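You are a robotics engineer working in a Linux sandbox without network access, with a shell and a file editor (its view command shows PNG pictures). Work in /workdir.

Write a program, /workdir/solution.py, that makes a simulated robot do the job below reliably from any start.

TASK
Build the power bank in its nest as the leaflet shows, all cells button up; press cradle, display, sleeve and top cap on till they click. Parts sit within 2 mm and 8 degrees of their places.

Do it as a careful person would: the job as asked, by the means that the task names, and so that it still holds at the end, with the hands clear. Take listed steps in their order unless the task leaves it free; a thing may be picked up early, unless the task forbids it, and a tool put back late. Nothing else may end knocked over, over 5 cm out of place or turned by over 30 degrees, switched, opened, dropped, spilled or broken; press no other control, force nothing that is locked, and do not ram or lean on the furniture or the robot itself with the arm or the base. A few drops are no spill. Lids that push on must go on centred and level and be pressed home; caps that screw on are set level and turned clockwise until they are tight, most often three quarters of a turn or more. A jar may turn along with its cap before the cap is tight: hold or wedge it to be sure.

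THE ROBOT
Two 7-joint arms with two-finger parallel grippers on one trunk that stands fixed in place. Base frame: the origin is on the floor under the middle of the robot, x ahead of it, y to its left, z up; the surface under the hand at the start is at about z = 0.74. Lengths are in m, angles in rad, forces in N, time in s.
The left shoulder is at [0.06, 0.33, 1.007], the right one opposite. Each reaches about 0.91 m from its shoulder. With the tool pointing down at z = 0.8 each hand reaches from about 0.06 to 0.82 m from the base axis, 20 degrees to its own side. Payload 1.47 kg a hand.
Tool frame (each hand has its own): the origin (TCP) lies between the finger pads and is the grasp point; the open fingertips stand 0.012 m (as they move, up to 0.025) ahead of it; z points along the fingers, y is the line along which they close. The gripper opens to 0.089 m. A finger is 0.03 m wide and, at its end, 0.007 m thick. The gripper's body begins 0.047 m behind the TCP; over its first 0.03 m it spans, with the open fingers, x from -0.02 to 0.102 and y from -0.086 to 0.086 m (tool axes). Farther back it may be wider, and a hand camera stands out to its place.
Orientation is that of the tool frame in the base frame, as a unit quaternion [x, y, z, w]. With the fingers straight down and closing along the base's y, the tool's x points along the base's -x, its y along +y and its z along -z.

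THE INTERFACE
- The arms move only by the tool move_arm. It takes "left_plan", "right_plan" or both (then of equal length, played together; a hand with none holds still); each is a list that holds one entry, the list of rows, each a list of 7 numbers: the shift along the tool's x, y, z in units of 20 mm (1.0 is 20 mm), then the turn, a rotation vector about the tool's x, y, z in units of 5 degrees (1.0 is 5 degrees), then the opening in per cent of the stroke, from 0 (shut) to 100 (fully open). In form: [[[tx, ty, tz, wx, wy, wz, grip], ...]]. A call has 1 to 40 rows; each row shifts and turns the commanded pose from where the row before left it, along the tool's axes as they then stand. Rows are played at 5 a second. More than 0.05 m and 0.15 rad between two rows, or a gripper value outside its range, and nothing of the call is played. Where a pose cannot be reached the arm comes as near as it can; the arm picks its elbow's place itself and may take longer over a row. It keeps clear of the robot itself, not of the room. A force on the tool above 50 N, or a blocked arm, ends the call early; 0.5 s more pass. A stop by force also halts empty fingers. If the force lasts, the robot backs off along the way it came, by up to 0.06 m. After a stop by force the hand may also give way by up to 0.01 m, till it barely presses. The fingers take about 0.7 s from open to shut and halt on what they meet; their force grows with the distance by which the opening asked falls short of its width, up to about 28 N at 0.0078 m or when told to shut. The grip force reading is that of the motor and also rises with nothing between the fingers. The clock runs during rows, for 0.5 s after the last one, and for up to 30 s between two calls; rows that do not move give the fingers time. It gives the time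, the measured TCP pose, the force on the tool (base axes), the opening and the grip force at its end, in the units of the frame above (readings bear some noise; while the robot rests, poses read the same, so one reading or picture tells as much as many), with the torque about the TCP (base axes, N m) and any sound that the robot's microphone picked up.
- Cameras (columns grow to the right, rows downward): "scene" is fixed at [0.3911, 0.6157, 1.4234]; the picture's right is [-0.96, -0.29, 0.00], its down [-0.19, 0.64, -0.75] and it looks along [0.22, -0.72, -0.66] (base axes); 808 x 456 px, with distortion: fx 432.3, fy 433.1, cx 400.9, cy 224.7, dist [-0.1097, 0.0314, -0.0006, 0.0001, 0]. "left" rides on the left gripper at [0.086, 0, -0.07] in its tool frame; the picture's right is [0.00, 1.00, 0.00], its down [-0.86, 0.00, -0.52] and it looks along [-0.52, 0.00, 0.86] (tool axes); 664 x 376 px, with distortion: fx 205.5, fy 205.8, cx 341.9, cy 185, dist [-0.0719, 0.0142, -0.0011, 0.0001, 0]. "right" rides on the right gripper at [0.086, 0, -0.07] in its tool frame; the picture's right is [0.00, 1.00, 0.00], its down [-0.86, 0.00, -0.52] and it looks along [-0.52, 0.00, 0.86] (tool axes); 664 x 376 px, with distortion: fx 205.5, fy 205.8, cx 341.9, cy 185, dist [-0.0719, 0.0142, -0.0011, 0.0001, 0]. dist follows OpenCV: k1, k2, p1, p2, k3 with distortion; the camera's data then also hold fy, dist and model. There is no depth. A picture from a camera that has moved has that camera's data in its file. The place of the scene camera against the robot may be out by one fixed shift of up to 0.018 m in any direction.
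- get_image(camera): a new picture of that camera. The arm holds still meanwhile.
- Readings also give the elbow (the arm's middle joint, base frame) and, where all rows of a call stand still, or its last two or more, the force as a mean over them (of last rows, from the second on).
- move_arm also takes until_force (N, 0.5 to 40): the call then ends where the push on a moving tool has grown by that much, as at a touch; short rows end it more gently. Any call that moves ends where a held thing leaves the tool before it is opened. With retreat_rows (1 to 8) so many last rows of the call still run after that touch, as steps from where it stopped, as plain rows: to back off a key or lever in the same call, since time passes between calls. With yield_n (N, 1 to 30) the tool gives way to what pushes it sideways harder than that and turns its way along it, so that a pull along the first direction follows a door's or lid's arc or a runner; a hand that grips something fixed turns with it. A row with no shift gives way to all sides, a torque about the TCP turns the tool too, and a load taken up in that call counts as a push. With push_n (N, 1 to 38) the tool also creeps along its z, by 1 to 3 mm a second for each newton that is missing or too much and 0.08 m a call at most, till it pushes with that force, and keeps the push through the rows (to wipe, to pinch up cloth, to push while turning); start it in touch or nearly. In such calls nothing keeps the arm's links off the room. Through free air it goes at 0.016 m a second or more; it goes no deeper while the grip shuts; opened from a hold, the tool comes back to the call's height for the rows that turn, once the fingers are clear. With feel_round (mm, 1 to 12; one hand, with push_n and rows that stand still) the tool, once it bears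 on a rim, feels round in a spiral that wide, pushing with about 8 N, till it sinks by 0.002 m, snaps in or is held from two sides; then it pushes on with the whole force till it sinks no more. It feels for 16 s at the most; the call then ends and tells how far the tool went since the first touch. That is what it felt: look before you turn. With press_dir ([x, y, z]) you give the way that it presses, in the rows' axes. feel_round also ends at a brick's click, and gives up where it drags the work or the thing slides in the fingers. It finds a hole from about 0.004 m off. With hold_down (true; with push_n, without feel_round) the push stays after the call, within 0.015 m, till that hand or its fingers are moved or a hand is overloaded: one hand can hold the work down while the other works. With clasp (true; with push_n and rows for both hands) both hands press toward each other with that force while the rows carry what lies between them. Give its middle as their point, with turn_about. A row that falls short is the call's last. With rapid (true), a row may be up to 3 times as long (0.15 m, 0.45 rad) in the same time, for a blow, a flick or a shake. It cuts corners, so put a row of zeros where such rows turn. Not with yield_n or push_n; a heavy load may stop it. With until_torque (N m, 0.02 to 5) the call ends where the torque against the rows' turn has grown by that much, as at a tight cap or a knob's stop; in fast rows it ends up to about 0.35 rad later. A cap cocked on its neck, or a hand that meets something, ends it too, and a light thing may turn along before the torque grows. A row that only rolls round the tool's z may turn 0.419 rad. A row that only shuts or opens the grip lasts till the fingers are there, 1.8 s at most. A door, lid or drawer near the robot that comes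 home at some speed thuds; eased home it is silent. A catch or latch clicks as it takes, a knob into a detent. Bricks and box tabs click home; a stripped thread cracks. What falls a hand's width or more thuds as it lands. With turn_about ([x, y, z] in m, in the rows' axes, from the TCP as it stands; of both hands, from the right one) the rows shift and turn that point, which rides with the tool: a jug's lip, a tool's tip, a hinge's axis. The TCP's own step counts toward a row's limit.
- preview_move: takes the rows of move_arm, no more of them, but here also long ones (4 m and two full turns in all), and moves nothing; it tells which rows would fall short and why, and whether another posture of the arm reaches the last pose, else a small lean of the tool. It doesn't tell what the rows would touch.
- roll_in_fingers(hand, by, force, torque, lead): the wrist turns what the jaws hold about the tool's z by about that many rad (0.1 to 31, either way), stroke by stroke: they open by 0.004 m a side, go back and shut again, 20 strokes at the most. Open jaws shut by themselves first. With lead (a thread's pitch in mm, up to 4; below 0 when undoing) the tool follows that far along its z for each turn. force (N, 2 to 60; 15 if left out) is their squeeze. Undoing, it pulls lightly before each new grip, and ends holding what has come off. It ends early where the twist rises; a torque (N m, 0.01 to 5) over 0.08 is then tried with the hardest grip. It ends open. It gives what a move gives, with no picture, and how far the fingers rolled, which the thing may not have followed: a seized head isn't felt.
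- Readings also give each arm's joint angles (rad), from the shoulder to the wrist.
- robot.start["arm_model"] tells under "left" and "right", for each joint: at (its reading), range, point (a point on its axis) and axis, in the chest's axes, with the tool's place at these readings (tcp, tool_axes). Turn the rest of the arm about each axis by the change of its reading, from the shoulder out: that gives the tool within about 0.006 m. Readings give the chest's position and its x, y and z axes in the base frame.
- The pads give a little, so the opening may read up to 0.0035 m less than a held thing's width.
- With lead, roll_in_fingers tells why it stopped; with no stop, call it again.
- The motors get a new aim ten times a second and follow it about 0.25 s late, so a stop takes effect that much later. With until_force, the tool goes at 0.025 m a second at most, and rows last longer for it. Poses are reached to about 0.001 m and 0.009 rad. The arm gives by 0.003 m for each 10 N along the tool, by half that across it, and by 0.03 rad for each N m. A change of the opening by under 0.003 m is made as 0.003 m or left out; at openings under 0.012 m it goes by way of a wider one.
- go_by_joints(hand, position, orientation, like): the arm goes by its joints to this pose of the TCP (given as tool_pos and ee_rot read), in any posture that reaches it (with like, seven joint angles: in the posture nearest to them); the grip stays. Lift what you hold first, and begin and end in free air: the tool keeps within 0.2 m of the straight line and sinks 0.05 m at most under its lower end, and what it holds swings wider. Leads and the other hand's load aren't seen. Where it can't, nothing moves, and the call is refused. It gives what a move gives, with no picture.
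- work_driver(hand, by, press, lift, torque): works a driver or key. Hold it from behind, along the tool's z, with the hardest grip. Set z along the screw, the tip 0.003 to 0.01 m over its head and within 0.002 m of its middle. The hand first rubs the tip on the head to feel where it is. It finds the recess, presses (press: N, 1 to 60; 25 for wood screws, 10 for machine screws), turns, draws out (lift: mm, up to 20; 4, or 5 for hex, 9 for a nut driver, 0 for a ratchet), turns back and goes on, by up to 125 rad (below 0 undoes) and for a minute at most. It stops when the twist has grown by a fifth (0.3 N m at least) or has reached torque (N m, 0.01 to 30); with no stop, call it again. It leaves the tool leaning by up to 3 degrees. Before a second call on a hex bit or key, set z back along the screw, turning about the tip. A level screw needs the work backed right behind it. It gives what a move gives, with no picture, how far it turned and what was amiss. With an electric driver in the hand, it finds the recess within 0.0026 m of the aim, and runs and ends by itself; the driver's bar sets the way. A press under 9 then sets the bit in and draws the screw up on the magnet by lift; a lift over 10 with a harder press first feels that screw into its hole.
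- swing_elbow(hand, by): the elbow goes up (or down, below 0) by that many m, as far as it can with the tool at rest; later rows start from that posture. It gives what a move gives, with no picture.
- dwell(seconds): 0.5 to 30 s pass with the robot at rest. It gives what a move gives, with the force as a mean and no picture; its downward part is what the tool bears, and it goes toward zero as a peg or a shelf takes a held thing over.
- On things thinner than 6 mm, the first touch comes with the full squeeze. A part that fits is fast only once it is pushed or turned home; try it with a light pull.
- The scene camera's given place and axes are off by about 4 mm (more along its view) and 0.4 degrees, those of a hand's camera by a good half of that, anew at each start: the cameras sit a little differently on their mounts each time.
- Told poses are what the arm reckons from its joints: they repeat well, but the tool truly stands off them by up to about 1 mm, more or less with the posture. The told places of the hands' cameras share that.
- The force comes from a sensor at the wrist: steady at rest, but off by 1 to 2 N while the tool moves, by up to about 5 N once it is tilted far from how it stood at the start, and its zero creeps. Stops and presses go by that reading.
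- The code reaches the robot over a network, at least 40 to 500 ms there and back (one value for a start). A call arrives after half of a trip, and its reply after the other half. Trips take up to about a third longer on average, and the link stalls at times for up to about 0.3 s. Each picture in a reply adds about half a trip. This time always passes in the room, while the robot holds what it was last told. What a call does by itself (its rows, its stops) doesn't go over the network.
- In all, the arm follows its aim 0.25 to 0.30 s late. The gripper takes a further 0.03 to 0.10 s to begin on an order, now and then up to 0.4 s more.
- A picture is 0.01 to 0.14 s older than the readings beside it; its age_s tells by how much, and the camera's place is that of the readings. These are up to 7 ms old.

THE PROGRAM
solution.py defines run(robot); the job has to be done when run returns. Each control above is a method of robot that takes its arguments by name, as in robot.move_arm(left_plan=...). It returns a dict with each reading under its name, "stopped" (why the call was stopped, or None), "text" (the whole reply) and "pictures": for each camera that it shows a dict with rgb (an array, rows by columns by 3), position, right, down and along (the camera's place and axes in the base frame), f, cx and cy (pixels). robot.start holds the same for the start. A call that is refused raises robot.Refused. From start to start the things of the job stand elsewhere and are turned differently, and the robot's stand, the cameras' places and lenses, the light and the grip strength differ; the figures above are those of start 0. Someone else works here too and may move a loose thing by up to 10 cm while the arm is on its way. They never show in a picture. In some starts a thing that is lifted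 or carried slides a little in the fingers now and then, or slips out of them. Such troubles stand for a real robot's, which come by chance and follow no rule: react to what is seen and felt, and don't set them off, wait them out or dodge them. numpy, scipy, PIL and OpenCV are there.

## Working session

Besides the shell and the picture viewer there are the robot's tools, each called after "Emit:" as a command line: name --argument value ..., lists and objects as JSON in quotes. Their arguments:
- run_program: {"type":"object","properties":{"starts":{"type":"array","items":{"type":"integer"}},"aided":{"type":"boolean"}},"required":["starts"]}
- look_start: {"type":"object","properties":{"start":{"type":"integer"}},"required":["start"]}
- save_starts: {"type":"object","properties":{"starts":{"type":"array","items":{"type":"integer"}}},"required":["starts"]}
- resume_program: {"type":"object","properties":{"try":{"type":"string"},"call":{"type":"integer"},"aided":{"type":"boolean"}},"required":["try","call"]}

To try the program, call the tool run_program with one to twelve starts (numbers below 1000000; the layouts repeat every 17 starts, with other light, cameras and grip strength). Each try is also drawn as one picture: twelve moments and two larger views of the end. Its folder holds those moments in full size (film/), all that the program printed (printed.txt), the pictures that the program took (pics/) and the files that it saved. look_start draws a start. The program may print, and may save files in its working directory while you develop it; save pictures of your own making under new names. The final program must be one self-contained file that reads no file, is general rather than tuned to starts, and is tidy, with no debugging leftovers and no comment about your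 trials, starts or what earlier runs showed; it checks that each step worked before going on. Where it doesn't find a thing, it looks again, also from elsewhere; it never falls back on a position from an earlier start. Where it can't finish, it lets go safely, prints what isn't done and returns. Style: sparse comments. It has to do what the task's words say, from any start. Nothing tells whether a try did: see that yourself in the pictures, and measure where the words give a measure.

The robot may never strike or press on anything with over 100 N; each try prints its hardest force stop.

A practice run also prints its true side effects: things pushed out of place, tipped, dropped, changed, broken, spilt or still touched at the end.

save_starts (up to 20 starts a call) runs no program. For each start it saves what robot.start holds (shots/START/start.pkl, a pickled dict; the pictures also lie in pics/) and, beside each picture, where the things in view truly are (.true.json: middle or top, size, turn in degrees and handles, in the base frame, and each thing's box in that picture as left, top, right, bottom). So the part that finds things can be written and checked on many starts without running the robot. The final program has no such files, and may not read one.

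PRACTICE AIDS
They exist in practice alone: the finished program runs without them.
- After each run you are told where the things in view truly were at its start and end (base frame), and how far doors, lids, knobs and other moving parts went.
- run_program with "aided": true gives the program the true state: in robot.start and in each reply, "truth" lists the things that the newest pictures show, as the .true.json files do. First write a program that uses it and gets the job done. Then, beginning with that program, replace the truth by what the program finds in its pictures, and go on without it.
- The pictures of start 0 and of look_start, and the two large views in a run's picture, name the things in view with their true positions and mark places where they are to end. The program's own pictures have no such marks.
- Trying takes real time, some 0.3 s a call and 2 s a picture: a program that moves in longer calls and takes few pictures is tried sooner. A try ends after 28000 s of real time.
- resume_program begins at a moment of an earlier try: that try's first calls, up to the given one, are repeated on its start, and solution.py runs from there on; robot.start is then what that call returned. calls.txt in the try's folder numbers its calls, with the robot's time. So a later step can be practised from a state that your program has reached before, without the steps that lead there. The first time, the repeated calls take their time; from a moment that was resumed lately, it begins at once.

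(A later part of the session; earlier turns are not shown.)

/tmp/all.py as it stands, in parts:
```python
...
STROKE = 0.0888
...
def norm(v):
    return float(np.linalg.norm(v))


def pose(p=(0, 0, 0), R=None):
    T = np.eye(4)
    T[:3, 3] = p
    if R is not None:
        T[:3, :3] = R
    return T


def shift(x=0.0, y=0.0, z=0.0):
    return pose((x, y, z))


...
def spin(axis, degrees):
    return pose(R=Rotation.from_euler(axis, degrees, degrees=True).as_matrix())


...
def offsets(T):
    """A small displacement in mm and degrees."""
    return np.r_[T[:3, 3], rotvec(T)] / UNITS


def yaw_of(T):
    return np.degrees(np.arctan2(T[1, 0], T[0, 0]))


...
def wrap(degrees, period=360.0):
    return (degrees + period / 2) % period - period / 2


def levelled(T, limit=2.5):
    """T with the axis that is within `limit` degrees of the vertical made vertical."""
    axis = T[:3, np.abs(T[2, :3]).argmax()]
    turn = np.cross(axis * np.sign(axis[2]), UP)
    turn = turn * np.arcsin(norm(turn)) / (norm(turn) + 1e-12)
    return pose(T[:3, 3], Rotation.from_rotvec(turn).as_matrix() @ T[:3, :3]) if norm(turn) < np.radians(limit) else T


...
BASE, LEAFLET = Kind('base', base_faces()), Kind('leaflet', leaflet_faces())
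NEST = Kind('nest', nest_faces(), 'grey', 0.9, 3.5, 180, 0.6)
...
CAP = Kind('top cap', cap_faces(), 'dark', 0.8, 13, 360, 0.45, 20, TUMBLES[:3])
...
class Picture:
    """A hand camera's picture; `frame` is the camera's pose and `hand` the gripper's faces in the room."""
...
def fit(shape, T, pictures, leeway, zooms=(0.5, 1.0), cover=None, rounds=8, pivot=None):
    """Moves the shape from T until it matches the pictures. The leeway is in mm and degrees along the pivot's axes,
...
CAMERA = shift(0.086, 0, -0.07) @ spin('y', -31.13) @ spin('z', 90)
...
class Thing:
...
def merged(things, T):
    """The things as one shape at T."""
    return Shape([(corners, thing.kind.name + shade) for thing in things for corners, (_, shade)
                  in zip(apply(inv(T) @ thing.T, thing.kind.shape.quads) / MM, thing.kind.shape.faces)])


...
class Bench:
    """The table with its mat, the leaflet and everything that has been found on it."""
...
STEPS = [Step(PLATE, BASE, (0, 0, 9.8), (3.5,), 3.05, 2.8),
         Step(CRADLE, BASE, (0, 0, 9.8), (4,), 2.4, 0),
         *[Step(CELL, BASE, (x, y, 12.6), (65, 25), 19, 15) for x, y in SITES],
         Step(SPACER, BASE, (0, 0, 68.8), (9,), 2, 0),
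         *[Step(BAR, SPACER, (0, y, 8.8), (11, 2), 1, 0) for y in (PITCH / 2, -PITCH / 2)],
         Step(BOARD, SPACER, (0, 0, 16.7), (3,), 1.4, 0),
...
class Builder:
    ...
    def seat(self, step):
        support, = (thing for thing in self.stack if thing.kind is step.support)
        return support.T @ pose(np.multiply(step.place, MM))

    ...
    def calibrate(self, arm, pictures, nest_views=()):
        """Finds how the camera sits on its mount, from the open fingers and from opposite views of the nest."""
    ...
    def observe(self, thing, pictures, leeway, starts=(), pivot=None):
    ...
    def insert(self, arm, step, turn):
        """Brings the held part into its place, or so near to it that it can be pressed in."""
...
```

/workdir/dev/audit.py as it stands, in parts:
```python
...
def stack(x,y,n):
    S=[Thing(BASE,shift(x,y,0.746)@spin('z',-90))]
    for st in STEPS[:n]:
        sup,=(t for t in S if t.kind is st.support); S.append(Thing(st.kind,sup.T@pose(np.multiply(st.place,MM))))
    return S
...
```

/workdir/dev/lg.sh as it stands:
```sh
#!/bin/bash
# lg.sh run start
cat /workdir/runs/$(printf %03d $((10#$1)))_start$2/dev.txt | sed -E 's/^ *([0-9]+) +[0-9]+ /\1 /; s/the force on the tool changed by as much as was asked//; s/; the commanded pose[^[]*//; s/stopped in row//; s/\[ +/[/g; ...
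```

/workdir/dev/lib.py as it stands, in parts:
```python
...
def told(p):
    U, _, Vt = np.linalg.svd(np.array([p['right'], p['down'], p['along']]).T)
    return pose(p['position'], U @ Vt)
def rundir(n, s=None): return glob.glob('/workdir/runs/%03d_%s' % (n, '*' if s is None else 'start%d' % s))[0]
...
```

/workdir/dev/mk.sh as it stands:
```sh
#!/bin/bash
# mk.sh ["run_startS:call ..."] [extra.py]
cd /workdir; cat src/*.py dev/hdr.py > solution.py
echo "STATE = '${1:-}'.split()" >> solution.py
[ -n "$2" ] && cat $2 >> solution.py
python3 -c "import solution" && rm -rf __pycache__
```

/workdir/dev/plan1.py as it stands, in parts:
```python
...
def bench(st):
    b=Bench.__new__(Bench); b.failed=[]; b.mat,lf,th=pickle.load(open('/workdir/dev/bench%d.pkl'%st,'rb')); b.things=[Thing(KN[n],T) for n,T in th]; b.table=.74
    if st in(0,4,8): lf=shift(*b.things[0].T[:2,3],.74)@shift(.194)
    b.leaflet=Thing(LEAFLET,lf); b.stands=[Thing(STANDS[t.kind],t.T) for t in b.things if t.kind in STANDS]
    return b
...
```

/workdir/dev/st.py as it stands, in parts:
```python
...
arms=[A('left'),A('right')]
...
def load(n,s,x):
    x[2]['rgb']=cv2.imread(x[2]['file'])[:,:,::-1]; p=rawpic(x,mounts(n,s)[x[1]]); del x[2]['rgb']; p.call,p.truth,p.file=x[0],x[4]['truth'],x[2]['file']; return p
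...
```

```bash
cd /workdir; for s in 158 160; do ls runs/060_start$s/pics | grep png | sort -n | tail -42 | tr '\n' ' '; echo; done; cat runs/060_start162/pics/615_right.json; for s in 142 143 144 145 146 147 148 149 150 151 152 153; do echo == $s; W=130 dev/lg.sh 59 $s | awk '/STEP 17/{f=1} f' | grep -v -E "push|STEP|grasp|sight|last look|END" ; done
```

```text
548_right.png 562_left.png 564_left.png 566_left.png 574_left.png 583_left.png 588_left.png 589_left.png 592_left.png 595_left.png 598_left.png 601_left.png 604_left.png 610_right.png 613_right.png 616_right.png 619_right.png 625_left.png 628_left.png 631_left.png 634_left.png 637_left.png 640_left.png 643_left.png 648_right.png 651_right.png 655_right.png 658_right.png 661_right.png 666_left.png 669_left.png 673_left.png 675_left.png 677_left.png 679_left.png 681_left.png 687_left.png 695_left.png 704_left.png 708_left.png 709_left.png 711_left.png 
566_left.png 569_left.png 571_left.png 574_left.png 576_left.png 578_left.png 589_left.png 592_right.png 594_right.png 598_right.png 604_right.png 606_right.png 639_right.png 643_left.png 645_left.png 650_left.png 657_left.png 659_left.png 681_left.png 683_left.png 685_left.png 695_left.png 703_left.png 712_left.png 720_left.png 729_left.png 734_left.png 737_left.png 740_left.png 743_left.png 748_right.png 751_right.png 754_right.png 757_right.png 762_left.png 766_left.png 769_left.png 771_left.png 778_left.png 782_left.png 783_left.png 785_left.png 
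{"position": [0.5715, -0.0078, 0.9824], "right": [0.9995, 0.0317, -0.0034], "down": [0.0288, -0.8543, 0.519], "along": [0.0136, -0.5188, -0.8548], "f": 205.5, "cx": 341.9, "cy": 185.0, "fy": 205.8, "dist": [-0.0719, 0.0142, -0.0011, 0.0001, 0], "model": "radial", "age_s": 0.022}== 142
499 gripped 46.8 [0.22 -0.09 -0.26] [0. -0.3 0.7]
504 in hand top cap [0.51 0.49 0.56 0.53 0.53 0.5 0.5 0.47] SLID [-0.41 -0.03 1.99 0.13 0.4 -0.05]
504 track spacer 0.51 [-0.8 -0.09 0.02 -0.13] [-1.28 -0.3 -0.93]
506 lower [-0.43 -0.03 2.91] [-0.4 -0.8 0.4]
509 inspect top cap 0.61 [0.33 -0.48 1.59 0.01 0.07 0.21] 0.51
512 TOUCH [0.45 -0.09 1.86] [0. -0.5 1.2]
516 >>> heard: snap
== 143
724 gripped 46.8 [-0.56 0.37 -0.14] [-1.6 -0.3 1.3]
729 in hand top cap [0.58 0.56 0.58 0.56 0.55 0.53 0.52 0.5] [-0.28 -0.13 0.29 0.56 -0.12 -0.06]
729 track spacer 0.44 [-0.48 0.4 -0. -0.5] [-0.27 -0.02 -0.25]
731 lower [0.24 -0.42 2.17] [-1.3 0.4 1.2]
734 inspect top cap 0.58 [-0.31 0.06 1.76 0.04 -0.54 0.07] 0.52
736 TOUCH [0.54 -0.15 1.5] [-1.5 0.3 1.1]
740 >>> heard: snap
== 144
438 gripped 46.7 [-0.05 -0.24 0.11] [-0.2 -0.4 0.1]
443 in hand top cap [0.59 0.57 0.58 0.55 0.55 0.52 0.52 0.49] [0.46 0.01 0.1 0.15 0.44 0.17]
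443 track spacer 0.51 [-0.57 -0.13 -0.01 0.31] [-0.68 0.09 0.42]
445 lower [0. -0.36 1.95] [0.2 -0.6 0.5]
448 inspect top cap 0.59 [0.35 -0.27 1.73 0.28 0.32 0.14] 0.5
450 TOUCH [0.18 -0.01 1.75] [-0.3 -0.4 1.2]
454 >>> heard: snap
== 145
464 gripped 46.8 [-0.05 -0.02 -0.32] [0.1 0. 0.9]
469 in hand top cap [0.58 0.56 0.58 0.56 0.55 0.53 0.52 0.5] [0.95 0. 0.28 0.2 0.04 0.05]
469 track spacer 0.47 [0.84 -0.96 -0.02 -0.06] [0.96 0.14 0.39]
471 lower [0.32 -0.18 6.11] [-1.4 -0.4 1.4]
472 FEEL [-2.68 -1.88 3.61] [3.8 -1.2 3.7] 
477 in hand top cap [0.57 0.55 0.56 0.54 0.53 0.51 0.5 0.48] [-0.07 0.01 0.15 0.01 -0.01 0.06]
477 track spacer 0.43 [-0.79 0.38 0.03 0.07] [0.17 0.51 0.46]
479 lower [0.17 0.67 6.35] [-0.3 0. 0.8]
480 FEEL [1.57 -4.73 2.45] [2.3 -1. 4.6] 
485 in hand top cap [0.58 0.55 0.57 0.54 0.54 0.51 0.51 0.48] [-0.18 0.01 0.17 -0.04 -0.03 0.04]
485 track spacer 0.45 [0.07 -0.88 0.02 0.2] [0.25 -0.37 0.66]
487 lower [0.39 0.84 3.98] [0.3 0.7 1.3]
488 FEEL [0.79 0.34 3.28] [1.9 3. 2.1] 
491 inspect top cap 0.56 [-0.18 0.33 1.76 -0.07 0.23 -1.42] 0.48
494 TOUCH [0.45 0.11 1.42] [-0.5 0.2 1.]
497 >>> heard: snap
== 146
570 gripped 46.7 [-0.21 -0.11 -0.21] [1. 0.2 -0.2]
575 in hand top cap [0.62 0.59 0.59 0.57 0.57 0.54 0.53 0.51] [-0.7 -0.03 0.16 -0.05 0.45 0.1]
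575 track spacer 0.37 [0.52 0.29 0.02 -0.19] [0.99 -2.14 -0.87]
577 lower [-0.26 -0.16 1.58] [0.9 0.4 0.5]
580 inspect top cap 0.49 [0.76 -0.34 1.15 0. 0.76 0.46] 0.38
582 TOUCH [0.39 -0.41 1.66] [0.6 0.4 0.2]
586 >>> heard: snap
== 147
515 gripped 46.7 [-0.01 0.11 -0.15] [0.6 0.2 0.2]
520 in hand top cap [0.62 0.59 0.6 0.58 0.57 0.55 0.54 0.53] [0.04 0.13 0.01 -0.16 0.61 0.27]
520 track spacer 0.52 [-1.02 -0.21 0.02 0.04] [-1.39 0.65 -0.02]
522 lower [0.25 -0.57 2.21] [0.6 -0.4 0.7]
525 inspect top cap 0.66 [0.1 0.34 1.57 -0.01 -0.63 0.13] 0.59
528 TOUCH [0.09 0.15 1.79] [0.4 -0.1 0.7]
532 >>> heard: snap
== 148
592 BOTH 0.57 [-0.18 0.48 -0.79 0.39 -0.36 -0.07]
592 AGAIN 0.57 [0.05 0.14 0.01 -0.19 0. 0.1]
595 gripped 46.8 [-0.6 -0.12 -0.12] [0.4 0.1 0.5]
600 in hand top cap [0.53 0.5 -0.44 -0.45 -0.43 -0.45 -0.43 -0.44] [-0.63 0.01 -0.14 0.04 0.23 0.09]
600 track spacer 0.52 [0.22 -0.43 0.04 -0.46] [-0.16 0.71 0.88]
602 lower [0.28 0.14 3.59] [0.3 0.3 0.4]
603 FEEL [-1.72 -0.96 1.99] [2.3 2.5 0.3] ): it sank and bears again, or is held fro
606 inspect top cap 0.58 [0.8 -1.07 2.07 -0.05 -0.06 -0.07] 0.5
609 inspect top cap 0.54 [0.68 -1.08 1.82 -0.02 -0.01 -0.11] 0.53
612 TOUCH [0.17 0.73 1.68] [0.5 -0.4 0.1]
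616 >>> heard: snap
== 149
654 BOTH 0.57 [-0.19 0.26 -0.67 0.4 -0.3 -0.09]
654 AGAIN 0.55 [-0.09 0.06 -0.13 -0.03 0.07 0.02]
657 gripped 46.7 [-0.58 -0.23 -0.91] [0.2 -0.1 0.3]
662 in hand top cap [0.55 0.53 0.53 0.5 0.5 0.47 0.47 0.44] [0.17 0.07 0.07 0.07 0.38 0.06]
662 track spacer 0.46 [-0.19 0. 0.05 -0.11] [-0.25 0.04 -0.23]
664 lower [-0.2 -0.17 2.59] [0.6 0.2 0.9]
667 inspect top cap 0.68 [-0.48 -0.04 1.86 -0.04 -0.96 0.07] 0.62
669 inspect top cap 0.56 [0.09 -0.02 2.15 0.14 -0.73 0.03] 0.47
672 TOUCH [0.2 0.32 1.98] [0.6 0.2 0.4]
676 >>> heard: snap
== 150
435 gripped 46.7 [0.1 0.07 -0.3] [-0.2 -0.5 -0.1]
440 in hand top cap [0.58 0.56 0.56 0.54 0.53 0.51 0.5 0.48] [-0.02 -0.03 0.09 -0. 0.15 -0.02]
440 track spacer 0.5 [-1.19 -0.5 0.02 0.18] [-0.87 0.58 -0.14]
442 lower [0.06 0.52 4.01] [-0.3 -0.9 0.4]
443 FEEL [-1.14 -1.88 1.91] [1.1 1.3 0.] ): it sank and bears again, or is held fro
446 inspect top cap 0.57 [1.3 -0.6 1.33 -0.12 0.34 0.48] 0.48
449 TOUCH [0.52 -0.14 1.21] [-0.4 -0.8 0.1]
455 >>> heard: snap
== 151
469 gripped 46.7 [0.21 -0.44 -0.14] [-0.2 0.2 0.5]
474 in hand top cap [0.56 0.53 0.55 0.53 0.52 0.5 0.49 0.47] [0.13 0.1 0.32 -0.15 1.25 0.3]
474 track spacer 0.39 [-0.2 0.49 0. 0.62] [-0.57 0.27 -0.17]
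476 lower [0.42 0.18 6.06] [-0.2 0.3 0.7]
477 FEEL [-1.18 -1.32 3.46] [1.7 -2.7 3.] 
482 in hand top cap [0.56 0.54 0.54 0.52 0.52 0.49 0.48 0.46] [-0.42 -0.1 0.26 -0.07 -0.56 0.01]
482 track spacer 0.39 [-0.05 -0.48 0. 0.32] [-0.62 -0.21 0.15]
484 lower [0.33 0.05 5.49] [-0.3 0.3 0.9]
485 FEEL [-0.17 -0.65 3.19] [-4. -0.5 6.1] 
488 inspect top cap 0.58 [-0.51 0.13 1.6 -0.1 -0.5 -0.16] 0.56
491 TOUCH [0.53 -0.13 1.93] [-0.1 0.1 0.9]
495 >>> heard: snap
== 152
409 gripped 46.8 [0.04 0.37 -0.36] [-0.1 -0.5 0.3]
414 in hand top cap [0.6 0.57 0.59 0.57 0.56 0.54 0.53 0.5] [0.06 -0.06 0.4 -0.05 0.6 0.09]
414 track spacer 0.38 [-0.68 1.06 -0. -0.41] [-0.69 0.48 -1.37]
416 lower [-0.22 -0.73 3.52] [-1.3 0. -0.9]
417 FEEL [3.18 -4.13 0.92] [0.6 -1.7 4.4] 
422 in hand top cap [0.62 0.59 0.59 0.57 0.57 0.54 0.53 0.51] [-0.17 -0.01 0.24 -0.04 0.02 -0.04]
422 track spacer 0.4 [0.53 0.21 -0.01 0.76] [-0.16 0.67 -0.62]
424 lower [-0.19 0.38 4.07] [-1.1 0.1 0.6]
425 FEEL [-2.29 -0.72 2.17] [1.1 0.2 0.6] : it sank and bears again, or is held from
428 inspect top cap 0.49 [-0.07 -0.69 0.74 0.22 0.07 0.31] 0.5
431 TOUCH [0.13 0.35 1.73] [-0.3 -0.4 0.6]
436 >>> heard: snap
== 153
529 gripped 46.9 [0.07 -0.06 -0.23] [0.7 0.1 0.2]
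534 in hand top cap [0.52 0.5 0.53 0.51 0.51 0.48 0.47 0.45] SLID [-0.12 0.07 2.01 -0.28 0.46 0.05]
534 track spacer 0.47 [-0.02 -0.24 -0. -0.48] [-0.26 -0.15 0.63]
536 lower [0.21 -0.13 3.67] [-0.1 -0.6 0.2]
537 FEEL [-1.19 0.17 1.97] [3.1 -1.7 4.9] 
540 inspect top cap 0.53 [0.3 -0.16 0.85 0.39 -0.22 0.42] 0.47
543 TOUCH [0.26 0.26 1.72] [0.5 -0.1 0.2]
548 >>> heard: snap
```

```bash
cd /workdir; cat src/d_vision.py
```

```text
# ---------------------------------------------------------------- matching shapes to pictures

GAMMA = 2.2
FINE = 3  # rendered samples along a pixel's side
VIVID = (2 * np.eye(3) - 1 / 3).astype(np.float32)  # hue counts twice as much as brightness


def blur(image, sigma):
    return cv2.GaussianBlur(image, (0, 0), sigma).reshape(image.shape)


def grow(mask, pixels):
    return cv2.dilate(mask.astype(np.uint8), cv2.getStructuringElement(cv2.MORPH_ELLIPSE, (2 * pixels + 1,) * 2)) > 0


def rasterize(quads, focal, cx, cy, width, height):
    """Index of the nearest quad (or -1) and its inverse depth per pixel; quads are in the camera's frame."""
    normal = np.cross(quads[:, 2] - quads[:, 0], quads[:, 3] - quads[:, 1])
    offset = (normal * quads[:, 0]).sum(1)
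    shown = np.flatnonzero((offset < -1e-13) & (quads[:, :, 2].min(1) > 0.01))
    quads, plane = quads[shown], normal[shown] / offset[shown, None]
    u = quads[..., 0] / quads[..., 2] * focal + cx
    v = quads[..., 1] / quads[..., 2] * focal + cy
    top = np.ceil(v.min(1)).clip(0, height).astype(int)
    count = np.ceil(v.max(1)).clip(0, height).astype(int) - top
    face = np.repeat(np.arange(len(shown)), count)
    row = np.arange(count.sum()) + np.repeat(top - np.cumsum(count) + count, count)
    u0, v0, u1, v1 = u[face], v[face], np.roll(u, 1, 1)[face], np.roll(v, 1, 1)[face]
    cut = (v0 <= row[:, None]) != (v1 <= row[:, None])
    x = u0 + (row[:, None] - v0) * (u1 - u0) / np.where(cut, v1 - v0, 1)
    left = np.ceil(np.where(cut, x, np.inf).min(1).clip(0, width)).astype(int)
    length = (np.ceil(np.where(cut, x, -np.inf).max(1).clip(0, width)).astype(int) - left).clip(0)
    plane = plane[face] * 2.0 ** 30
    slope = (plane[:, 0] / focal).astype(np.int64) << 16
    first = (plane[:, 0] * (left - cx) / focal + plane[:, 1] * (row - cy) / focal + plane[:, 2]).astype(np.int64)
    start = np.cumsum(length) - length
    run = np.arange(length.sum())
    keys = np.repeat((first << 16) + shown[face] + 1 - slope * start, length) + np.repeat(slope, length) * run
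    nearest = np.zeros(width * height, np.int64)
    np.maximum.at(nearest, run + np.repeat(row * width + left - start, length), keys)
    nearest = nearest.reshape(height, width)
    return (nearest & 0xFFFF).astype(np.int32) - 1, nearest.astype(np.float32) * 2.0 ** -46


def hand_quads(tool, opening):
    return apply(tool, Shape(finger_faces(opening) + linkage_faces(opening)).quads)


class Picture:
    """A hand camera's picture; `frame` is the camera's pose and `hand` the gripper's faces in the room."""

    def __init__(self, data, tool, mount, opening):
        self.light = 255 * (np.asarray(data['rgb'], np.float32) / 255) ** GAMMA
        self.focal = np.array([data['f'], data.get('fy', data['f'])])
        self.centre = np.array([data['cx'], data['cy']]) - 0.5
        self.dist = data.get('dist', np.zeros(5))
        self.tool, self.frame, self.opening = tool, tool @ mount, opening
        self.hand = hand_quads(tool, opening)

    def pixels(self, rays):
        depth = np.maximum(rays[..., 2], 1e-6)
        x, y = rays[..., 0] / depth, rays[..., 1] / depth
        k1, k2, p1, p2, k3 = self.dist
        r2 = np.minimum(x * x + y * y, 20)
        gain = 1 + r2 * (k1 + r2 * (k2 + r2 * k3))
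        bent = np.stack([x * gain + 2 * p1 * x * y + p2 * (r2 + 2 * x * x),
                         y * gain + 2 * p2 * x * y + p1 * (r2 + 2 * y * y)], -1)
        return np.where(r2[..., None] < 20, bent * self.focal + self.centre, -9).astype(np.float32)

    def sample(self, rays, image):
        """Colours along these rays of the camera's frame, and which of them lie in the picture."""
        pixels = self.pixels(rays)
        inside = cv2.remap(np.ones(image.shape[:2], np.uint8), pixels, None, cv2.INTER_NEAREST) > 0
        return cv2.remap(image, pixels, None, cv2.INTER_CUBIC, borderMode=cv2.BORDER_REPLICATE), inside


class Window:
    """An undistorted cut-out of a picture around a shape."""

    def __init__(self, picture, shape, T, zoom=1.0, margin=10, cover=None):
        corners = apply(inv(picture.frame) @ T, shape.corners)
        ahead = unit(corners.mean(0))
        across = unit(np.cross([0.12, 1, 0], ahead))
        self.turn = pose(R=np.array([across, np.cross(ahead, across), ahead]).T)
        self.picture = picture
        self.focal = picture.focal[0] * zoom / max(ahead[2], 0.6)
        corners = corners @ self.turn[:3, :3]
        spots = (corners[:, :2] / np.maximum(corners[:, 2:], 0.01)).clip(-1.2, 1.2) * self.focal
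        self.cx, self.cy = margin - spots.min(0)
        self.width, self.height = (np.ptp(spots, axis=0) + 2 * margin + 1).astype(int)
        x, y = np.meshgrid(np.arange(self.width) - self.cx, np.arange(self.height) - self.cy)
        rays = np.dstack([x, y, np.full(x.shape, self.focal)]) @ self.turn[:3, :3].T
        source = picture.light if zoom >= 1 else blur(picture.light, 0.55 * np.sqrt(zoom ** -2 - 1))
        self.image, self.valid = picture.sample(rays, source)
        self.view = inv(picture.frame @ self.turn)
        self.cover = self.draw(picture.hand if cover is None else np.concatenate([picture.hand, cover]), 1)[1]

    def draw(self, quads, fine):
        return rasterize(apply(self.view, quads), self.focal * fine, (self.cx + 0.5) * fine - 0.5,
                         (self.cy + 0.5) * fine - 0.5, self.width * fine, self.height * fine)

    def render(self, shape, T):
        """Shade of each fine sample (the last is the background), its inverse depth, and the pixels in plain view."""
        index, near = self.draw(apply(T, shape.quads), FINE)
        body = near[FINE // 2::FINE, FINE // 2::FINE]
        body = np.where(body > 0, body, cv2.dilate(np.ascontiguousarray(body), np.ones((13, 13))))
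        hidden = self.cover > body * (1 + 1.5 * MM * body)
        return np.r_[shape.group, len(shape.shades)].astype(np.int32)[index], near, self.valid & ~grow(hidden, 2)

    def coverage(self, shade, n):
        cell = (np.arange(self.height * FINE) // FINE)[:, None] * self.width + np.arange(self.width * FINE) // FINE
        share = np.bincount((cell * n + shade).ravel(), minlength=self.width * self.height * n)
        return share.reshape(self.height, self.width, n).astype(np.float32) / FINE ** 2

    def sensitivity(self, shade, near, paint, M):
        """Change of the rendered colours with each of the six motions of the shape at M."""
        size = self.width * self.height
        change = np.zeros((6, 3, size), np.float32)
        for axis, (dy, dx) in enumerate(((0, 1), (1, 0))):
            y, x = np.nonzero(shade[:shade.shape[0] - dy, :shade.shape[1] - dx] != shade[dy:, dx:])
            keep = np.maximum(shade[y, x], shade[y + dy, x + dx]) < len(paint)
            y, x = y[keep], x[keep]
            row, column = y // FINE, x // FINE
            jump = (paint[shade[y, x], row, column] - paint[shade[y + dy, x + dx], row, column]) / FINE
            close = np.maximum(near[y, x], near[y + dy, x + dx])
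            ray = np.c_[(x / FINE - self.cx) / self.focal, (y / FINE - self.cy) / self.focal, np.ones(len(x))]
            pull = (np.eye(3)[axis] - np.outer(ray[:, axis], UP)) * (self.focal * close)[:, None] @ M[:3, :3]
            flow = np.c_[pull, np.cross(apply(inv(M), ray / close[:, None]), pull)]
            for i, c in itertools.product(range(6), range(3)):
                change[i, c] += np.bincount(row * self.width + column, flow[:, i] * jump[:, c], size)
        return np.ascontiguousarray(change.reshape(18, self.height, self.width).transpose(1, 2, 0))

    def compare(self, shape, T, sheen=True):
        """Paints the shape at T in the colours that suit best; tells how well that fits and how to move it."""
        n = len(shape.shades)
        shade, near, clear = self.render(shape, T)
        share = self.coverage(shade, n + 1)
        body = share[..., n] < 0.5
        used = clear & grow(body, 5)
        area = share[clear][:, :n].sum(0)
        if (body & clear).sum() < 10:
            return None
        image = self.image @ VIVID
        present = np.flatnonzero(share[..., :n].any((0, 1)))
        soft = blur(np.ascontiguousarray(share[..., np.r_[present, n]]), 0.6)
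        paint = np.zeros((n + 1, self.height, self.width, 3), np.float32)
        around = (clear & ~grow(body, 2)).astype(np.float32)[..., None] + 1e-4
        paint[n] = blur(image * around, 2.0) / blur(around, 2.0)
        goal = image - soft[..., -1:] * paint[n]
        for k in np.flatnonzero(area[present] > 150) if sheen else ():
            inside = clear & ~grow(share[..., present[k]] < 0.99, 1)
            if inside.sum() > 60:
                gate = inside.astype(np.float32)[..., None]
                paint[present[k]] = blur((image - image[inside].mean(0)) * gate, 4.0) / (blur(gate, 4.0) + 0.02)
                goal -= soft[..., k:k + 1] * paint[present[k]]
        gate = used.astype(np.float32)[..., None]
        balance = 0.85 * blur(gate, 0.6) / (blur(gate, 2.5) + 1e-4)
        gain = ((blur(self.image.mean(2), 1.5)[used, None].clip(0) + 1.5) / 255) ** (1 / GAMMA - 1) / GAMMA

        def edges(layers):
            layers = layers * gate
            return (blur(layers, 0.6) - balance * blur(layers, 2.5))[used] * gain

        basis, goal = edges(soft[..., :-1]), edges(goal)
        weight, misfit = np.ones((len(goal), 1), np.float32), np.zeros(used.shape, np.float32)
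        for _ in range(2):
            gram = basis.T @ (basis * weight) + 0.002 * np.eye(len(present))
            tints = np.linalg.solve(gram, basis.T @ (goal * weight) + 0.002 * image[body & clear].mean(0))
            residual = goal - basis @ tints.astype(np.float32)
            misfit[used] = (residual ** 2).sum(1)
            local = blur(misfit, 2.0)[used]
            weight = (1 / (1 + local / (6 * np.median(local) + 18)))[:, None].astype(np.float32)
        paint[present] += tints[:, None, None].astype(np.float32)
        change = edges(blur(self.sensitivity(shade, near, paint, self.view @ T), 0.6)).reshape(-1, 6, 3)
        gram = basis.T @ (basis * weight) + 0.002 * np.eye(len(present))
        hessian, gradient = np.zeros((6, 6)), np.zeros(6)
        for c in range(3):
            part = change[..., c] - basis @ np.linalg.solve(gram, basis.T @ (change[..., c] * weight))
            hessian += part.T @ (part * weight)
            gradient += (part * weight).T @ residual[:, c]
        variance = 100 * ((weight * residual ** 2).sum() / weight.sum() + 1)
        colours = np.zeros((n, 3))
        colours[present] = 255 * ((tints @ inv(VIVID)).clip(0) / 255) ** (1 / GAMMA)
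        plain = (edges(image - image[used].mean(0)) ** 2).sum(1)
        rim = (clear & body & grow(~body, 1))[used]
        inner = (clear & ~grow(~body, 1)).astype(np.float32)[..., None] + 1e-4
        step = np.linalg.norm((blur(image * inner, 1.2) / blur(inner, 1.2) - paint[n])[used] * gain, axis=1)
        return dict(outline=step[rim], beside=self.image[used & ~grow(body, 1)], colours=colours, area=area,
                    hessian=hessian / variance, gradient=gradient / variance,
                    left=np.sqrt(misfit[used] + 4).sum(), whole=np.sqrt(plain + 4).sum())


class Match:
    """A shape's pose in some pictures, with the share of their edges that it explains."""

    def __init__(self, shape, T, results):
        self.shape, self.T, self.results = shape, T, results
        self.score = 1 - sum(r['left'] for r in results) / sum(r['whole'] for r in results) if results else 0.0
        outline = np.concatenate([[0]] + [r['outline'] for r in results])
        self.contrast, self.faint = np.percentile(outline, 20), np.median(outline) < 7
        # Only a cell's button end is grey, and only the top of the display has digits, of the plate brass pads and
        # of the board a blue coat.
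        self.reversed = (self.greyness('ring') < 0.72 or self.greyness('foot') > 0.75
                         or np.mean(self.colour('digit') - self.colour('screen')) < 2.5
                         or self.warmth('pad') - self.warmth('plate') < 0.025 and self.colour('plate').min() < 245
                         or self.blueness('board') < 0 or self.blueness('border:under') > 0)
        self.score -= 0.08 * self.reversed
        # The button is red all over, and nothing else is.
        if results and shape is BUTTON.shape:
            flank, beside = self.colour('button:0'), np.concatenate([r['beside'] for r in results])
            spill = (beside[:, 0] > 3 * beside[:, 1:].max(1) + 0.5).sum() / sum(r['area'].sum() for r in results)
            self.score -= 0.15 * (flank[0] < 0.85 * flank.max()) + min(spill, 0.2)

    def colour(self, shade):
        picked = np.array([name == shade for name in self.shape.shades])
        area = sum(r['area'][picked].sum() for r in self.results)
        total = sum((r['area'][picked] @ r['colours'][picked] for r in self.results), np.zeros(3))
        return total / (area if area > 60 else np.nan)

    def greyness(self, shade):
        return self.colour(shade).min() / (self.colour(shade).max() + 1)

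    def blueness(self, shade):
        return self.colour(shade) @ (0, -1, 1)

    def warmth(self, shade):
        return self.colour(shade) @ (1, 0, -1) / (self.colour(shade).max() + 1)


def best_of(matches):
    return max(matches, key=lambda match: match.score)


def fit(shape, T, pictures, leeway, zooms=(0.5, 1.0), cover=None, rounds=8, pivot=None):
    """Moves the shape from T until it matches the pictures. The leeway is in mm and degrees along the pivot's axes,
    or else along the room's axes at the shape's middle."""
    M = inv(pose(apply(T, shape.middle)) if pivot is None else pivot) @ T
    lever = np.block([[M[:3, :3], np.cross(M[:3, 3], M[:3, :3].T).T], [np.zeros((3, 3)), M[:3, :3]]])
    lever /= (np.maximum(leeway, 1e-3) * UNITS)[:, None]
    stiffness, start, results = lever.T @ lever, T, []
    reach = norm(shape.high - shape.low) / 2
    for zoom in zooms:
        windows = [Window(picture, shape, T, zoom, cover=cover) for picture in pictures]
        before = np.zeros(6)
        for _ in range(rounds):
            results = [r for r in (window.compare(shape, T, zoom >= 1) for window in windows) if r]
            if not results:
                break
            away = inv(start) @ T
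            hessian = sum(r['hessian'] for r in results) + stiffness
            step = np.linalg.solve(hessian, sum(r['gradient'] for r in results)
                                   - stiffness @ np.r_[away[:3, 3], rotvec(away)])
            same_way = step @ hessian @ before > 0.5 * np.sqrt((step @ hessian @ step) * (before @ hessian @ before))
            T, before = T @ twist(step * (1.8 if same_way else 1.0)), step
            if norm(step[:3]) + reach * norm(step[3:]) < 0.04 * MM / zoom ** 3:
                break
    return Match(shape, T, results)
```

```bash
cd /workdir; ls runs/060_start162/pics | grep png | sort -n | head -20 | tr '\n' ' '; head -50 runs/060_start162/calls.txt | tr '\n' ';'; cat dev/slips.py | head -30; grep -n "def novelty" -A22 src/f_find.py
```

```text
000_left.png 000_right.png 000_scene.png 008_left.png 012_left.png 015_left.png 019_left.png 025_right.png 029_right.png 032_right.png 036_right.png 040_right.png 044_right.png 050_left.png 054_left.png 061_right.png 063_right.png 071_right.png 074_right.png 077_right.png 1 0.9 s swing_elbow;2 2.4 s swing_elbow;3 4.3 s go_by_joints;4 5.2 s move_arm;5 9.0 s go_by_joints;6 10.0 s move_arm;7 10.1 s get_image;8 11.9 s go_by_joints;9 12.8 s move_arm;10 12.8 s get_image;11 14.3 s go_by_joints;12 15.2 s move_arm;13 15.2 s get_image;14 17.7 s go_by_joints;15 19.4 s move_arm;16 19.4 s get_image;17 23.1 s go_by_joints;18 23.9 s move_arm;19 26.9 s go_by_joints;20 27.7 s move_arm;21 27.8 s get_image;22 29.6 s go_by_joints;23 30.5 s move_arm;24 30.5 s get_image;25 31.9 s go_by_joints;26 32.7 s move_arm;27 32.8 s get_image;28 34.6 s go_by_joints;29 35.4 s move_arm;30 35.5 s get_image;31 63.0 s go_by_joints;32 63.8 s move_arm;33 63.9 s get_image;34 68.5 s go_by_joints;35 69.3 s move_arm;36 69.4 s get_image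;37 72.8 s go_by_joints;38 73.6 s move_arm;39 76.8 s go_by_joints;40 78.4 s move_arm;41 78.5 s get_image;42 83.2 s go_by_joints;43 84.0 s move_arm;44 84.1 s get_image;45 105.0 s go_by_joints;46 105.8 s move_arm;47 109.0 s go_by_joints;48 111.4 s move_arm;49 111.4 s get_image;50 113.3 s move_arm;import sys; sys.path.insert(0,'/workdir/dev')
from lib import *
KN={k.name:k for k in (*KINDS,BASE)}
NM={'contact plate':PLATE,'lithium cell':CELL,'cell spacer':SPACER,'contact bar':BAR,'charging board':BOARD,'power button cap':BUTTON,'cell cradle':CRADLE,'charge display':DISPLAY,'metal sleeve':SLEEVE,'top cap':CAP}
def rawobs(d):
    out=[]
    if not os.path.exists(d+'/obs.pkl'): return out
    with open(d+'/obs.pkl','rb') as f:
        while True:
            try: out.append(pickle.load(f))
            except EOFError: return out
def toolof(r,h): return pose(r[h+'_tool_pos'],Rotation.from_quat(r[h+'_ee_rot']).as_matrix())
def held_cases(n,s):
    d=rundir(n,s); L={c:(nm,kw,r) for c,nm,kw,r in read(d)}; last=None; seen=set(); held=None; grip=-1
    for o in rawobs(d):
        if o['who']!='check_load' or o['call'] in seen: continue
        c=o['call']; seen.add(c); h=L[c][1]['camera']; k=KN[o['kind']]
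        j=max(i for i in L if i<c and h+'_tool_pos' in L[i][2]); tool=toolof(L[j][2],h)
        tool=pose(tool[:3,3],told(L[c][2]['pictures'][h])[:3,:3]@CAMERA[:3,:3].T)
        g=max([i for i in L if i<c and L[i][0]=='move_arm' and h+'_plan' in L[i][1] and L[i][1][h+'_plan'][0][-1][6]>0],default=0)
        first=g!=grip
        if first: grip=g; held=inv(tool)@o['T0']
        touched=any('until_force' in L[i][1] for i in range(g+2,c) if i in L)
        T0=tool@held; mid=apply(T0,k.shape.middle)
        t=[t for t in L[c][2].get('truth',[]) if NM.get(t['name']) is k and norm(t['centre']-mid)<.03]
        t=min(t,key=lambda t:norm(t['centre']-mid)) if t else None
        yield dict(o=o,call=c,kind=k,hand=h,tool=tool,T0=T0,t=t,touched=touched,first=first,d=None if t is None else tool[:3,:3].T@(t['centre']-mid)/MM,w=L[j][2][h+'_opening'])
if __name__=='__main__':
  for s in sys.argv[2:]:
    print('==',s); n=0
315:    def novelty(self, thing, pictures):
316-        """The share of the edges round a thing that it explains and the other things do not."""
317-        others = [other for other in self.around(thing.middle) if other is not thing]
318-        shapes, left = (merged(others + [thing], thing.T), merged(others, thing.T)), np.ones(2)
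319-        for picture in pictures:
320-            window = Window(picture, thing.kind.shape, thing.T)
321-            window.valid &= grow(window.draw(quads_of([thing]), 1)[1] > window.draw(quads_of(others), 1)[1], 4)
322-            both, bare = (window.compare(shape, thing.T) or dict(left=0, whole=0) for shape in shapes)
323-            left += both['left'], bare['left'] + both['whole'] - bare['whole']
324-        return 1 - left[0] / left[1]
325-
326-    def ceiling(self, carried):
327-        """The height above which the way is free."""
328-        tops = [thing.top[2] for thing in self.things if thing is not carried and not thing.lost]
329-        return max(tops + [self.table + MAT + CELL.size[2]]) + 0.02
330-
331-    def has_room_for(self, tool):
332-        """Whether the hand keeps to the table's width."""
333-        return np.abs(gripper_corners(tool, STROKE / 2)[:, 1] - self.mat[:, 1].mean()).max() < 0.52
334-
335-    def all(self, kind):
336-        return [thing for thing in self.things if thing.kind is kind]
337-
```

```bash
cd /workdir; cat > dev/offl.py <<'E'
import sys; sys.path.insert(0,'/workdir/dev')
from st import *
def pic(n,s,no,mount=CAMERA,opening=STROKE,bias=0):
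    fn=glob.glob(rundir(n,s)+'/pics/%03d_*.json'%no)[0]; j=json.load(open(fn)); j['rgb']=cv2.imread(fn[:-4]+'png')[:,:,::-1]
    p=Picture(j,pose(np.zeros(3)+bias)@told(j)@inv(CAMERA),mount,opening); p.side='left' if 'left' in fn else 'right'; p.no=no; return p
def numbers(n,s): return sorted(int(os.path.basename(f).split('_')[0]) for f in glob.glob(rundir(n,s)+'/pics/*.png') if not os.path.basename(f).startswith('000'))
def setup(n,s,x,y):
    f='/tmp/setup_%d_%d.pkl'%(n,s)
    B=Builder.__new__(Builder); B.bench=Bench.__new__(Bench); B.nest=Thing(NEST,shift(x,y,.746)@spin('z',-90)); B.bench.things=[B.nest]; B.bench.stands=[]
    class Ar: pass
    B.arms={h:Ar() for h in ('left','right')}
    if not os.path.exists(f):
        N=numbers(n,s); P=[pic(n,s,k) for k in N[:30]]
        V=[p for p in P[8:] if abs(abs(wrap(yaw_of(p.tool),360))-90)<3 and abs(p.tool[2,3]-.856)<.006 and norm(p.tool[:2,3]-(x,y))<.09][:4]
        out={}
        for i,h in enumerate([V[0].side,V[2].side]):
            a=B.arms[h]; a.hand=h; own=[p for p in P[:8] if p.side==h]; views=V[2*i:2*i+2]
            B.calibrate(a,own); 
            for p in views: p.frame=p.tool@a.mount
            B.calibrate(a,own,views); seen=levelled(B.observe(B.nest,views,(3,3,3,0,0,1)).T)
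            if not i: B.nest.T=seen
            out[h]=(a.mount,B.nest.T[:3,3]-seen[:3,3])
        pickle.dump((out,B.nest.T),open(f,'wb'))
    out,B.nest.T=pickle.load(open(f,'rb'))
    for h in out: B.arms[h].mount,B.arms[h].bias=out[h]
    B.stack=[Thing(BASE,B.nest.T)]
    for st in STEPS[:-1]: B.stack.append(Thing(st.kind,B.seat(st)))
    B.bench.things+=B.stack
    def get(no,opening=STROKE):
        h=pic(n,s,no).side; return pic(n,s,no,B.arms[h].mount,opening,B.arms[h].bias)
    return B,get
E
cat > /tmp/t1.py <<'E'
import sys; sys.path.insert(0,'/workdir/dev')
from offl import *
B,get=setup(60,162,.57,-.035); st=STEPS[-1]
print('nest',six(B.nest.T)); 
T0=B.seat(st); print('seat',six(T0))
for no in (615,623):
    p=get(no,.0467); cap=Thing(CAP,p.tool); 
    m=fit(merged(B.stack[11:],B.stack[11].T),B.stack[11].T,[p],(2,2,.2,0,0,1),rounds=6); print(no,'track',m.score,six(m.T), 'tool',six(p.tool))
for nos in ((628,),(629,),(632,),(629,632)):
    ps=[get(k,.0507) for k in nos]
    cap=Thing(CAP,T0)
    for x in (0,.002,.004):
        m=B.observe(cap,ps,(1,1,1.5,3,3,3),[shift(x)@T0]); print(nos,x,round(m.score,2),offsets(inv(T0)@m.T))
E
python3 /tmp/t1.py
```

```text
nest [570.33 -33.64 747.54   0.     0.   -90.05]
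seat [570.33 -33.64 835.34   0.     0.   -90.05]
615 track 0.4612583518028259 [570.72 -34.69 816.3   -0.     0.   -90.14] tool [ 574.    -93.93  912.6  -125.22 -129.25    0.36]
623 track 0.46424156427383423 [570.24 -34.69 816.28   0.     0.   -90.13] tool [573.17 -93.94 912.35 126.   127.82   0.16]
(628,) 0 0.51 [-0.176  3.162  1.832 -0.071  1.362  0.492]
(628,) 0.002 0.51 [-0.132  3.197  1.763 -0.044  1.316  0.474]
(628,) 0.004 0.51 [-0.087  3.252  1.709  0.059  1.302  0.529]
(629,) 0 0.51 [-0.216  3.179  1.846 -0.119  1.424  0.487]
(629,) 0.002 0.52 [-0.161  3.225  1.757 -0.095  1.36   0.472]
(629,) 0.004 0.51 [-0.103  3.287  1.684  0.029  1.341  0.549]
(632,) 0 0.61 [ 0.673  3.208  1.295 -0.166  0.962  0.156]
(632,) 0.002 0.61 [ 0.677  3.233  1.28  -0.083  0.918  0.161]
(632,) 0.004 0.61 [0.673 3.261 1.277 0.005 0.917 0.19 ]
(629, 632) 0 0.57 [ 0.61   3.271  1.157 -0.092  1.179  0.308]
(629, 632) 0.002 0.57 [ 0.609  3.279  1.154 -0.047  1.163  0.307]
(629, 632) 0.004 0.57 [ 0.61   3.295  1.152 -0.01   1.156  0.318]
```

```bash
cd /workdir; cat runs/0[345]*/dev.txt | grep heard | sed -E 's/.*>>> //' | sort | uniq -c | sort -rn | head; ls -d runs/05* | tr '\n' ' '; cat dev/rec.py; for f in runs/0[45]*/dev.txt; do awk -v f=$f '/== STEP/{s=$5" "$6} /heard/{print s, $NF}' $f; done | sort | uniq -c
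```

```text
    315 heard: snap
     79 heard: thud
      2 heard: pop
      1 heard: thud, thud, thud
runs/050_start82 runs/051_start82 runs/052_start82 runs/053_start117 runs/053_start118 runs/053_start119 runs/053_start120 runs/053_start121 runs/053_start122 runs/053_start123 runs/053_start124 runs/054_start123 runs/055_start125 runs/055_start126 runs/055_start127 runs/055_start128 runs/055_start129 runs/055_start130 runs/055_start131 runs/055_start132 runs/055_start133 runs/055_start134 runs/055_start135 runs/055_start136 runs/056_start137 runs/056_start138 runs/056_start139 runs/056_start140 runs/057_start137 runs/058_start138 runs/058_start139 runs/058_start140 runs/058_start141 runs/059_start142 runs/059_start143 runs/059_start144 runs/059_start145 runs/059_start146 runs/059_start147 runs/059_start148 runs/059_start149 runs/059_start150 runs/059_start151 runs/059_start152 runs/059_start153 import pickle, numpy as np
class Rec:
    """dev wrapper: logs every call and reply (without pixels)"""
    def __init__(s, robot):
        s._r = robot; s.start = robot.start; s.Refused = robot.Refused; s.n = 0
        s.f = open('log.pkl', 'wb'); s._log('start', {}, robot.start)
    def _log(s, name, kw, r):
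        d = {k: v for k, v in r.items() if k != 'pictures'}
        d['pictures'] = {c: {k: v for k, v in p.items() if k != 'rgb'} for c, p in r.get('pictures', {}).items()}
        pickle.dump((s.n, name, kw, d), s.f); s.f.flush()
    def __getattr__(s, name):
        def f(**kw):
            r = getattr(s._r, name)(**kw); s.n += 1; s._log(name, kw, r); return r
        return f
def read(d):
    out = []
    with open(d + '/log.pkl', 'rb') as f:
        while True:
            try: out.append(pickle.load(f))
            except EOFError: return out
      5 0 contact thud
      2 1 cradle pop
     49 1 cradle snap
      5 1 cradle thud
      7 10 spacer thud
      9 11 contact thud
      1 12 contact thud
      8 13 charging thud
     47 14 display snap
      8 14 display thud
      8 15 button thud
     47 16 sleeve snap
      7 16 sleeve thud
     47 17 top snap
      6 17 top thud
      1 2 cell thud
      1 6 cell thud
      2 9 cell thud
```

```bash
cd /workdir; dev/mk.sh
```

```text
(no output)
```

Emit:
run_program --starts '[162,160]'

```text
start 162: the program ran to its end; ended at 995 s after 564 calls; force stops 0; side effects: none; picture: runs/061_start162/film.png
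truly, at the start (base frame, m): contact plate middle [0.495, 0.095, 0.755], turned -90.0 degrees; lithium cell middle [0.602, -0.176, 0.778], turned 123.0 degrees; lithium cell middle [0.566, -0.253, 0.778], turned -76.0 degrees; lithium cell middle [0.654, -0.034, 0.778], turned 113.0 degrees; lithium cell middle [0.596, -0.291, 0.778], turned 165.0 degrees; lithium cell middle [0.717, 0.073, 0.778], turned 141.0 degrees; lithium cell middle [0.626, -0.246, 0.778], turned -157.0 degrees; lithium cell middle [0.7, -0.027, 0.778], turned -41.0 degrees; lithium cell middle [0.706, -0.338, 0.778], turned -69.0 degrees; cell spacer middle [0.654, 0.077, 0.756], turned 101.0 degrees; contact bar middle [0.485, 0.22, 0.758], turned -90.0 degrees; contact bar middle [0.53, 0.22, 0.758], turned -90.0 degrees; charging board middle [0.6, 0.22, 0.76], turned -90.0 degrees; cell cradle middle [0.549, 0.117, 0.76], turned -90.0 degrees; charge display middle [0.565, 0.31, 0.749], turned -136.0 degrees; metal sleeve middle [0.508, -0.149, 0.769], turned 2.0 degrees
truly, at the end (base frame, m): lithium cell middle [0.58, -0.004, 0.791], turned 94.0 degrees; lithium cell middle [0.58, -0.025, 0.791], turned 0.0 degrees; lithium cell middle [0.559, -0.004, 0.791], turned 120.0 degrees; lithium cell middle [0.58, -0.045, 0.791], turned -96.0 degrees; lithium cell middle [0.559, -0.025, 0.791], turned -158.0 degrees; lithium cell middle [0.56, -0.045, 0.791], turned -137.0 degrees; lithium cell middle [0.526, 0.063, 0.755], turned -73.0 degrees; lithium cell middle [0.56, -0.065, 0.791], turned -22.0 degrees; cell spacer middle [0.654, 0.077, 0.756], turned 101.0 degrees; contact bar middle [0.485, 0.22, 0.758], turned -90.0 degrees; contact bar middle [0.53, 0.22, 0.758], turned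 -90.0 degrees; charging board middle [0.6, 0.22, 0.76], turned -90.0 degrees; cell cradle middle [0.57, -0.035, 0.77], turned -89.0 degrees; charge display middle [0.565, 0.31, 0.749], turned -136.0 degrees; metal sleeve middle [0.508, -0.149, 0.769], turned 2.0 degrees; top cap middle [0.535, -0.389, 0.751], turned -99.0 degrees
the cell slipped out of the fingers; looking again
the left arm was stopped: a pose is out of reach; looking again
the left arm was stopped: a pose is out of reach; looking again
the left arm was stopped: a pose is out of reach; looking again
the left arm was stopped: a pose is out of reach; looking again
the left arm was stopped: a pose is out of reach; looking again
the left arm was stopped: a pose is out of reach; looking again
the left arm was stopped: a pose is out of reach; looking again
the left arm was stopped: a pose is out of reach; looking again
not done: cell, spacer, contact bar, contact bar, charging board, display, button, sleeve, top cap

start 160: the program ran to its end; ended at 942 s after 515 calls; force stops 0; side effects: none; picture: runs/061_start160/film.png
truly, at the start (base frame, m): contact plate middle [0.495, 0.195, 0.755], turned -90.0 degrees; lithium cell middle [0.682, 0.147, 0.778], turned -170.0 degrees; lithium cell middle [0.608, -0.038, 0.778], turned 54.0 degrees; lithium cell middle [0.589, -0.134, 0.778], turned 159.0 degrees; lithium cell middle [0.584, -0.18, 0.778], turned 116.0 degrees; lithium cell middle [0.7, 0.183, 0.778], turned 116.0 degrees; lithium cell middle [0.737, -0.041, 0.778], turned -132.0 degrees; lithium cell middle [0.619, -0.009, 0.778], turned 18.0 degrees; lithium cell middle [0.719, -0.256, 0.778], turned 4.0 degrees; cell spacer middle [0.613, 0.215, 0.756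], turned -32.0 degrees; contact bar middle [0.485, 0.32, 0.758], turned -90.0 degrees; contact bar middle [0.53, 0.32, 0.758], turned -90.0 degrees; charging board middle [0.6, 0.32, 0.76], turned -90.0 degrees; power button cap middle [0.617, 0.107, 0.751], turned -55.0 degrees; cell cradle middle [0.696, 0.073, 0.76], turned 7.0 degrees; charge display middle [0.641, 0.4, 0.751], turned -166.0 degrees
truly, at the end (base frame, m): charging board middle [0.57, 0.065, 0.837], turned -89.0 degrees; power button cap middle [0.571, 0.036, 0.838], turned -153.0 degrees; charge display middle [0.57, 0.059, 0.838], turned 90.0 degrees; metal sleeve middle [0.57, 0.065, 0.797], turned 91.0 degrees; top cap middle [0.57, 0.065, 0.841], turned -89.0 degrees; power bank base middle [0.57, 0.065, 0.755], turned -90.0 degrees; green work board middle [0.59, 0.065, 0.752], turned -90.0 degrees
the power bank is built
```

```bash
cd /workdir; W=150 dev/lg.sh 61 162 | awk '/STEP 9/{f=1} f' | head -60; ls runs/061_start162/state* | tail -4
```

```text
263 == STEP 9 cell cpu 91
263 grasp left STAGE 13.6 [20.47 0. 56.38] 45 18
270 sight cell 0.51 [-0. 0.42 0. 0.09 0. -0.] [527.02 63.23 755.93] 90.0 2
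271 TROUBLE the left arm was stopped: a pose is out of reach
305 HUNT cell True 0.55 [527.02 63.68 755.87] 90 [526.85 63.58 755.93] 90.0
305 == STEP 9 cell cpu 108
305 grasp left STAGE 13.6 [20.47 0. 56.38] 45 18
311 sight cell 0.52 [-0. 0.28 -0.02 0.22 -0. 0.] [526.88 63.43 755.93] 90.0 2
312 TROUBLE the left arm was stopped: a pose is out of reach
346 HUNT cell True 0.54 [527.04 63.83 755.83] 90 [527.13 63.79 755.93] 90.0
346 == STEP 9 cell cpu 124
346 grasp left STAGE 13.6 [20.47 0. 56.38] 45 18
352 sight cell 0.51 [-0. 0.51 -0.26 0.39 -0. 0.] [526.96 63.44 755.93] 90.0 2
353 TROUBLE the left arm was stopped: a pose is out of reach
387 HUNT cell True 0.55 [526.97 63.73 755.85] 90 [527.05 63.57 755.93] 90.0
387 == STEP 9 cell cpu 139
387 grasp left STAGE 13.6 [20.47 0. 56.38] 45 18
393 sight cell 0.49 [-0. -0.65 -0.05 -0.59 -0. -0.] [526.92 63.86 755.93] 90.0 2
394 TROUBLE the left arm was stopped: a pose is out of reach
428 HUNT cell True 0.55 [527.1 63.64 755.87] 90 [527.11 63.45 755.93] 90.0
428 == STEP 9 cell cpu 161
428 grasp left STAGE 13.6 [20.47 0. 56.38] 45 18
434 sight cell 0.51 [-0. 0.47 0.07 0.33 -0. 0.] [527.26 63.2 755.93] 90.0 2
435 TROUBLE the left arm was stopped: a pose is out of reach
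469 HUNT cell True 0.55 [526.96 63.9 755.85] 90 [526.92 63.44 755.93] 90.0
469 == STEP 9 cell cpu 178
469 grasp left STAGE 13.6 [20.47 0. 56.38] 45 18
475 sight cell 0.51 [-0. 0.16 -0.03 0.07 -0. 0.] [526.92 63.32 755.93] 90.0 2
476 TROUBLE the left arm was stopped: a pose is out of reach
510 HUNT cell True 0.56 [526.89 63.8 755.85] 90 [526.94 63.42 755.93] 90.0
510 == STEP 9 cell cpu 199
510 grasp left STAGE 13.6 [20.47 0. 56.38] 45 18
516 sight cell 0.51 [-0. -0.2 0.05 -0.27 0. 0.] [526.97 63.48 755.93] 90.0 2
517 TROUBLE the left arm was stopped: a pose is out of reach
551 HUNT cell True 0.56 [526.98 63.77 755.83] 90 [527.2 63.52 755.93] 90.0
551 == STEP 9 cell cpu 217
551 grasp left STAGE 13.6 [20.47 0. 56.38] 45 18
557 sight cell 0.51 [-0. 0.15 -0.2 0. -0. 0.] [527.06 63.32 755.93] 90.0 2
558 TROUBLE the left arm was stopped: a pose is out of reach
564 END cpu 218
runs/061_start162/state510.pkl
runs/061_start162/state551.pkl
runs/061_start162/state64.pkl
runs/061_start162/state86.pkl
```

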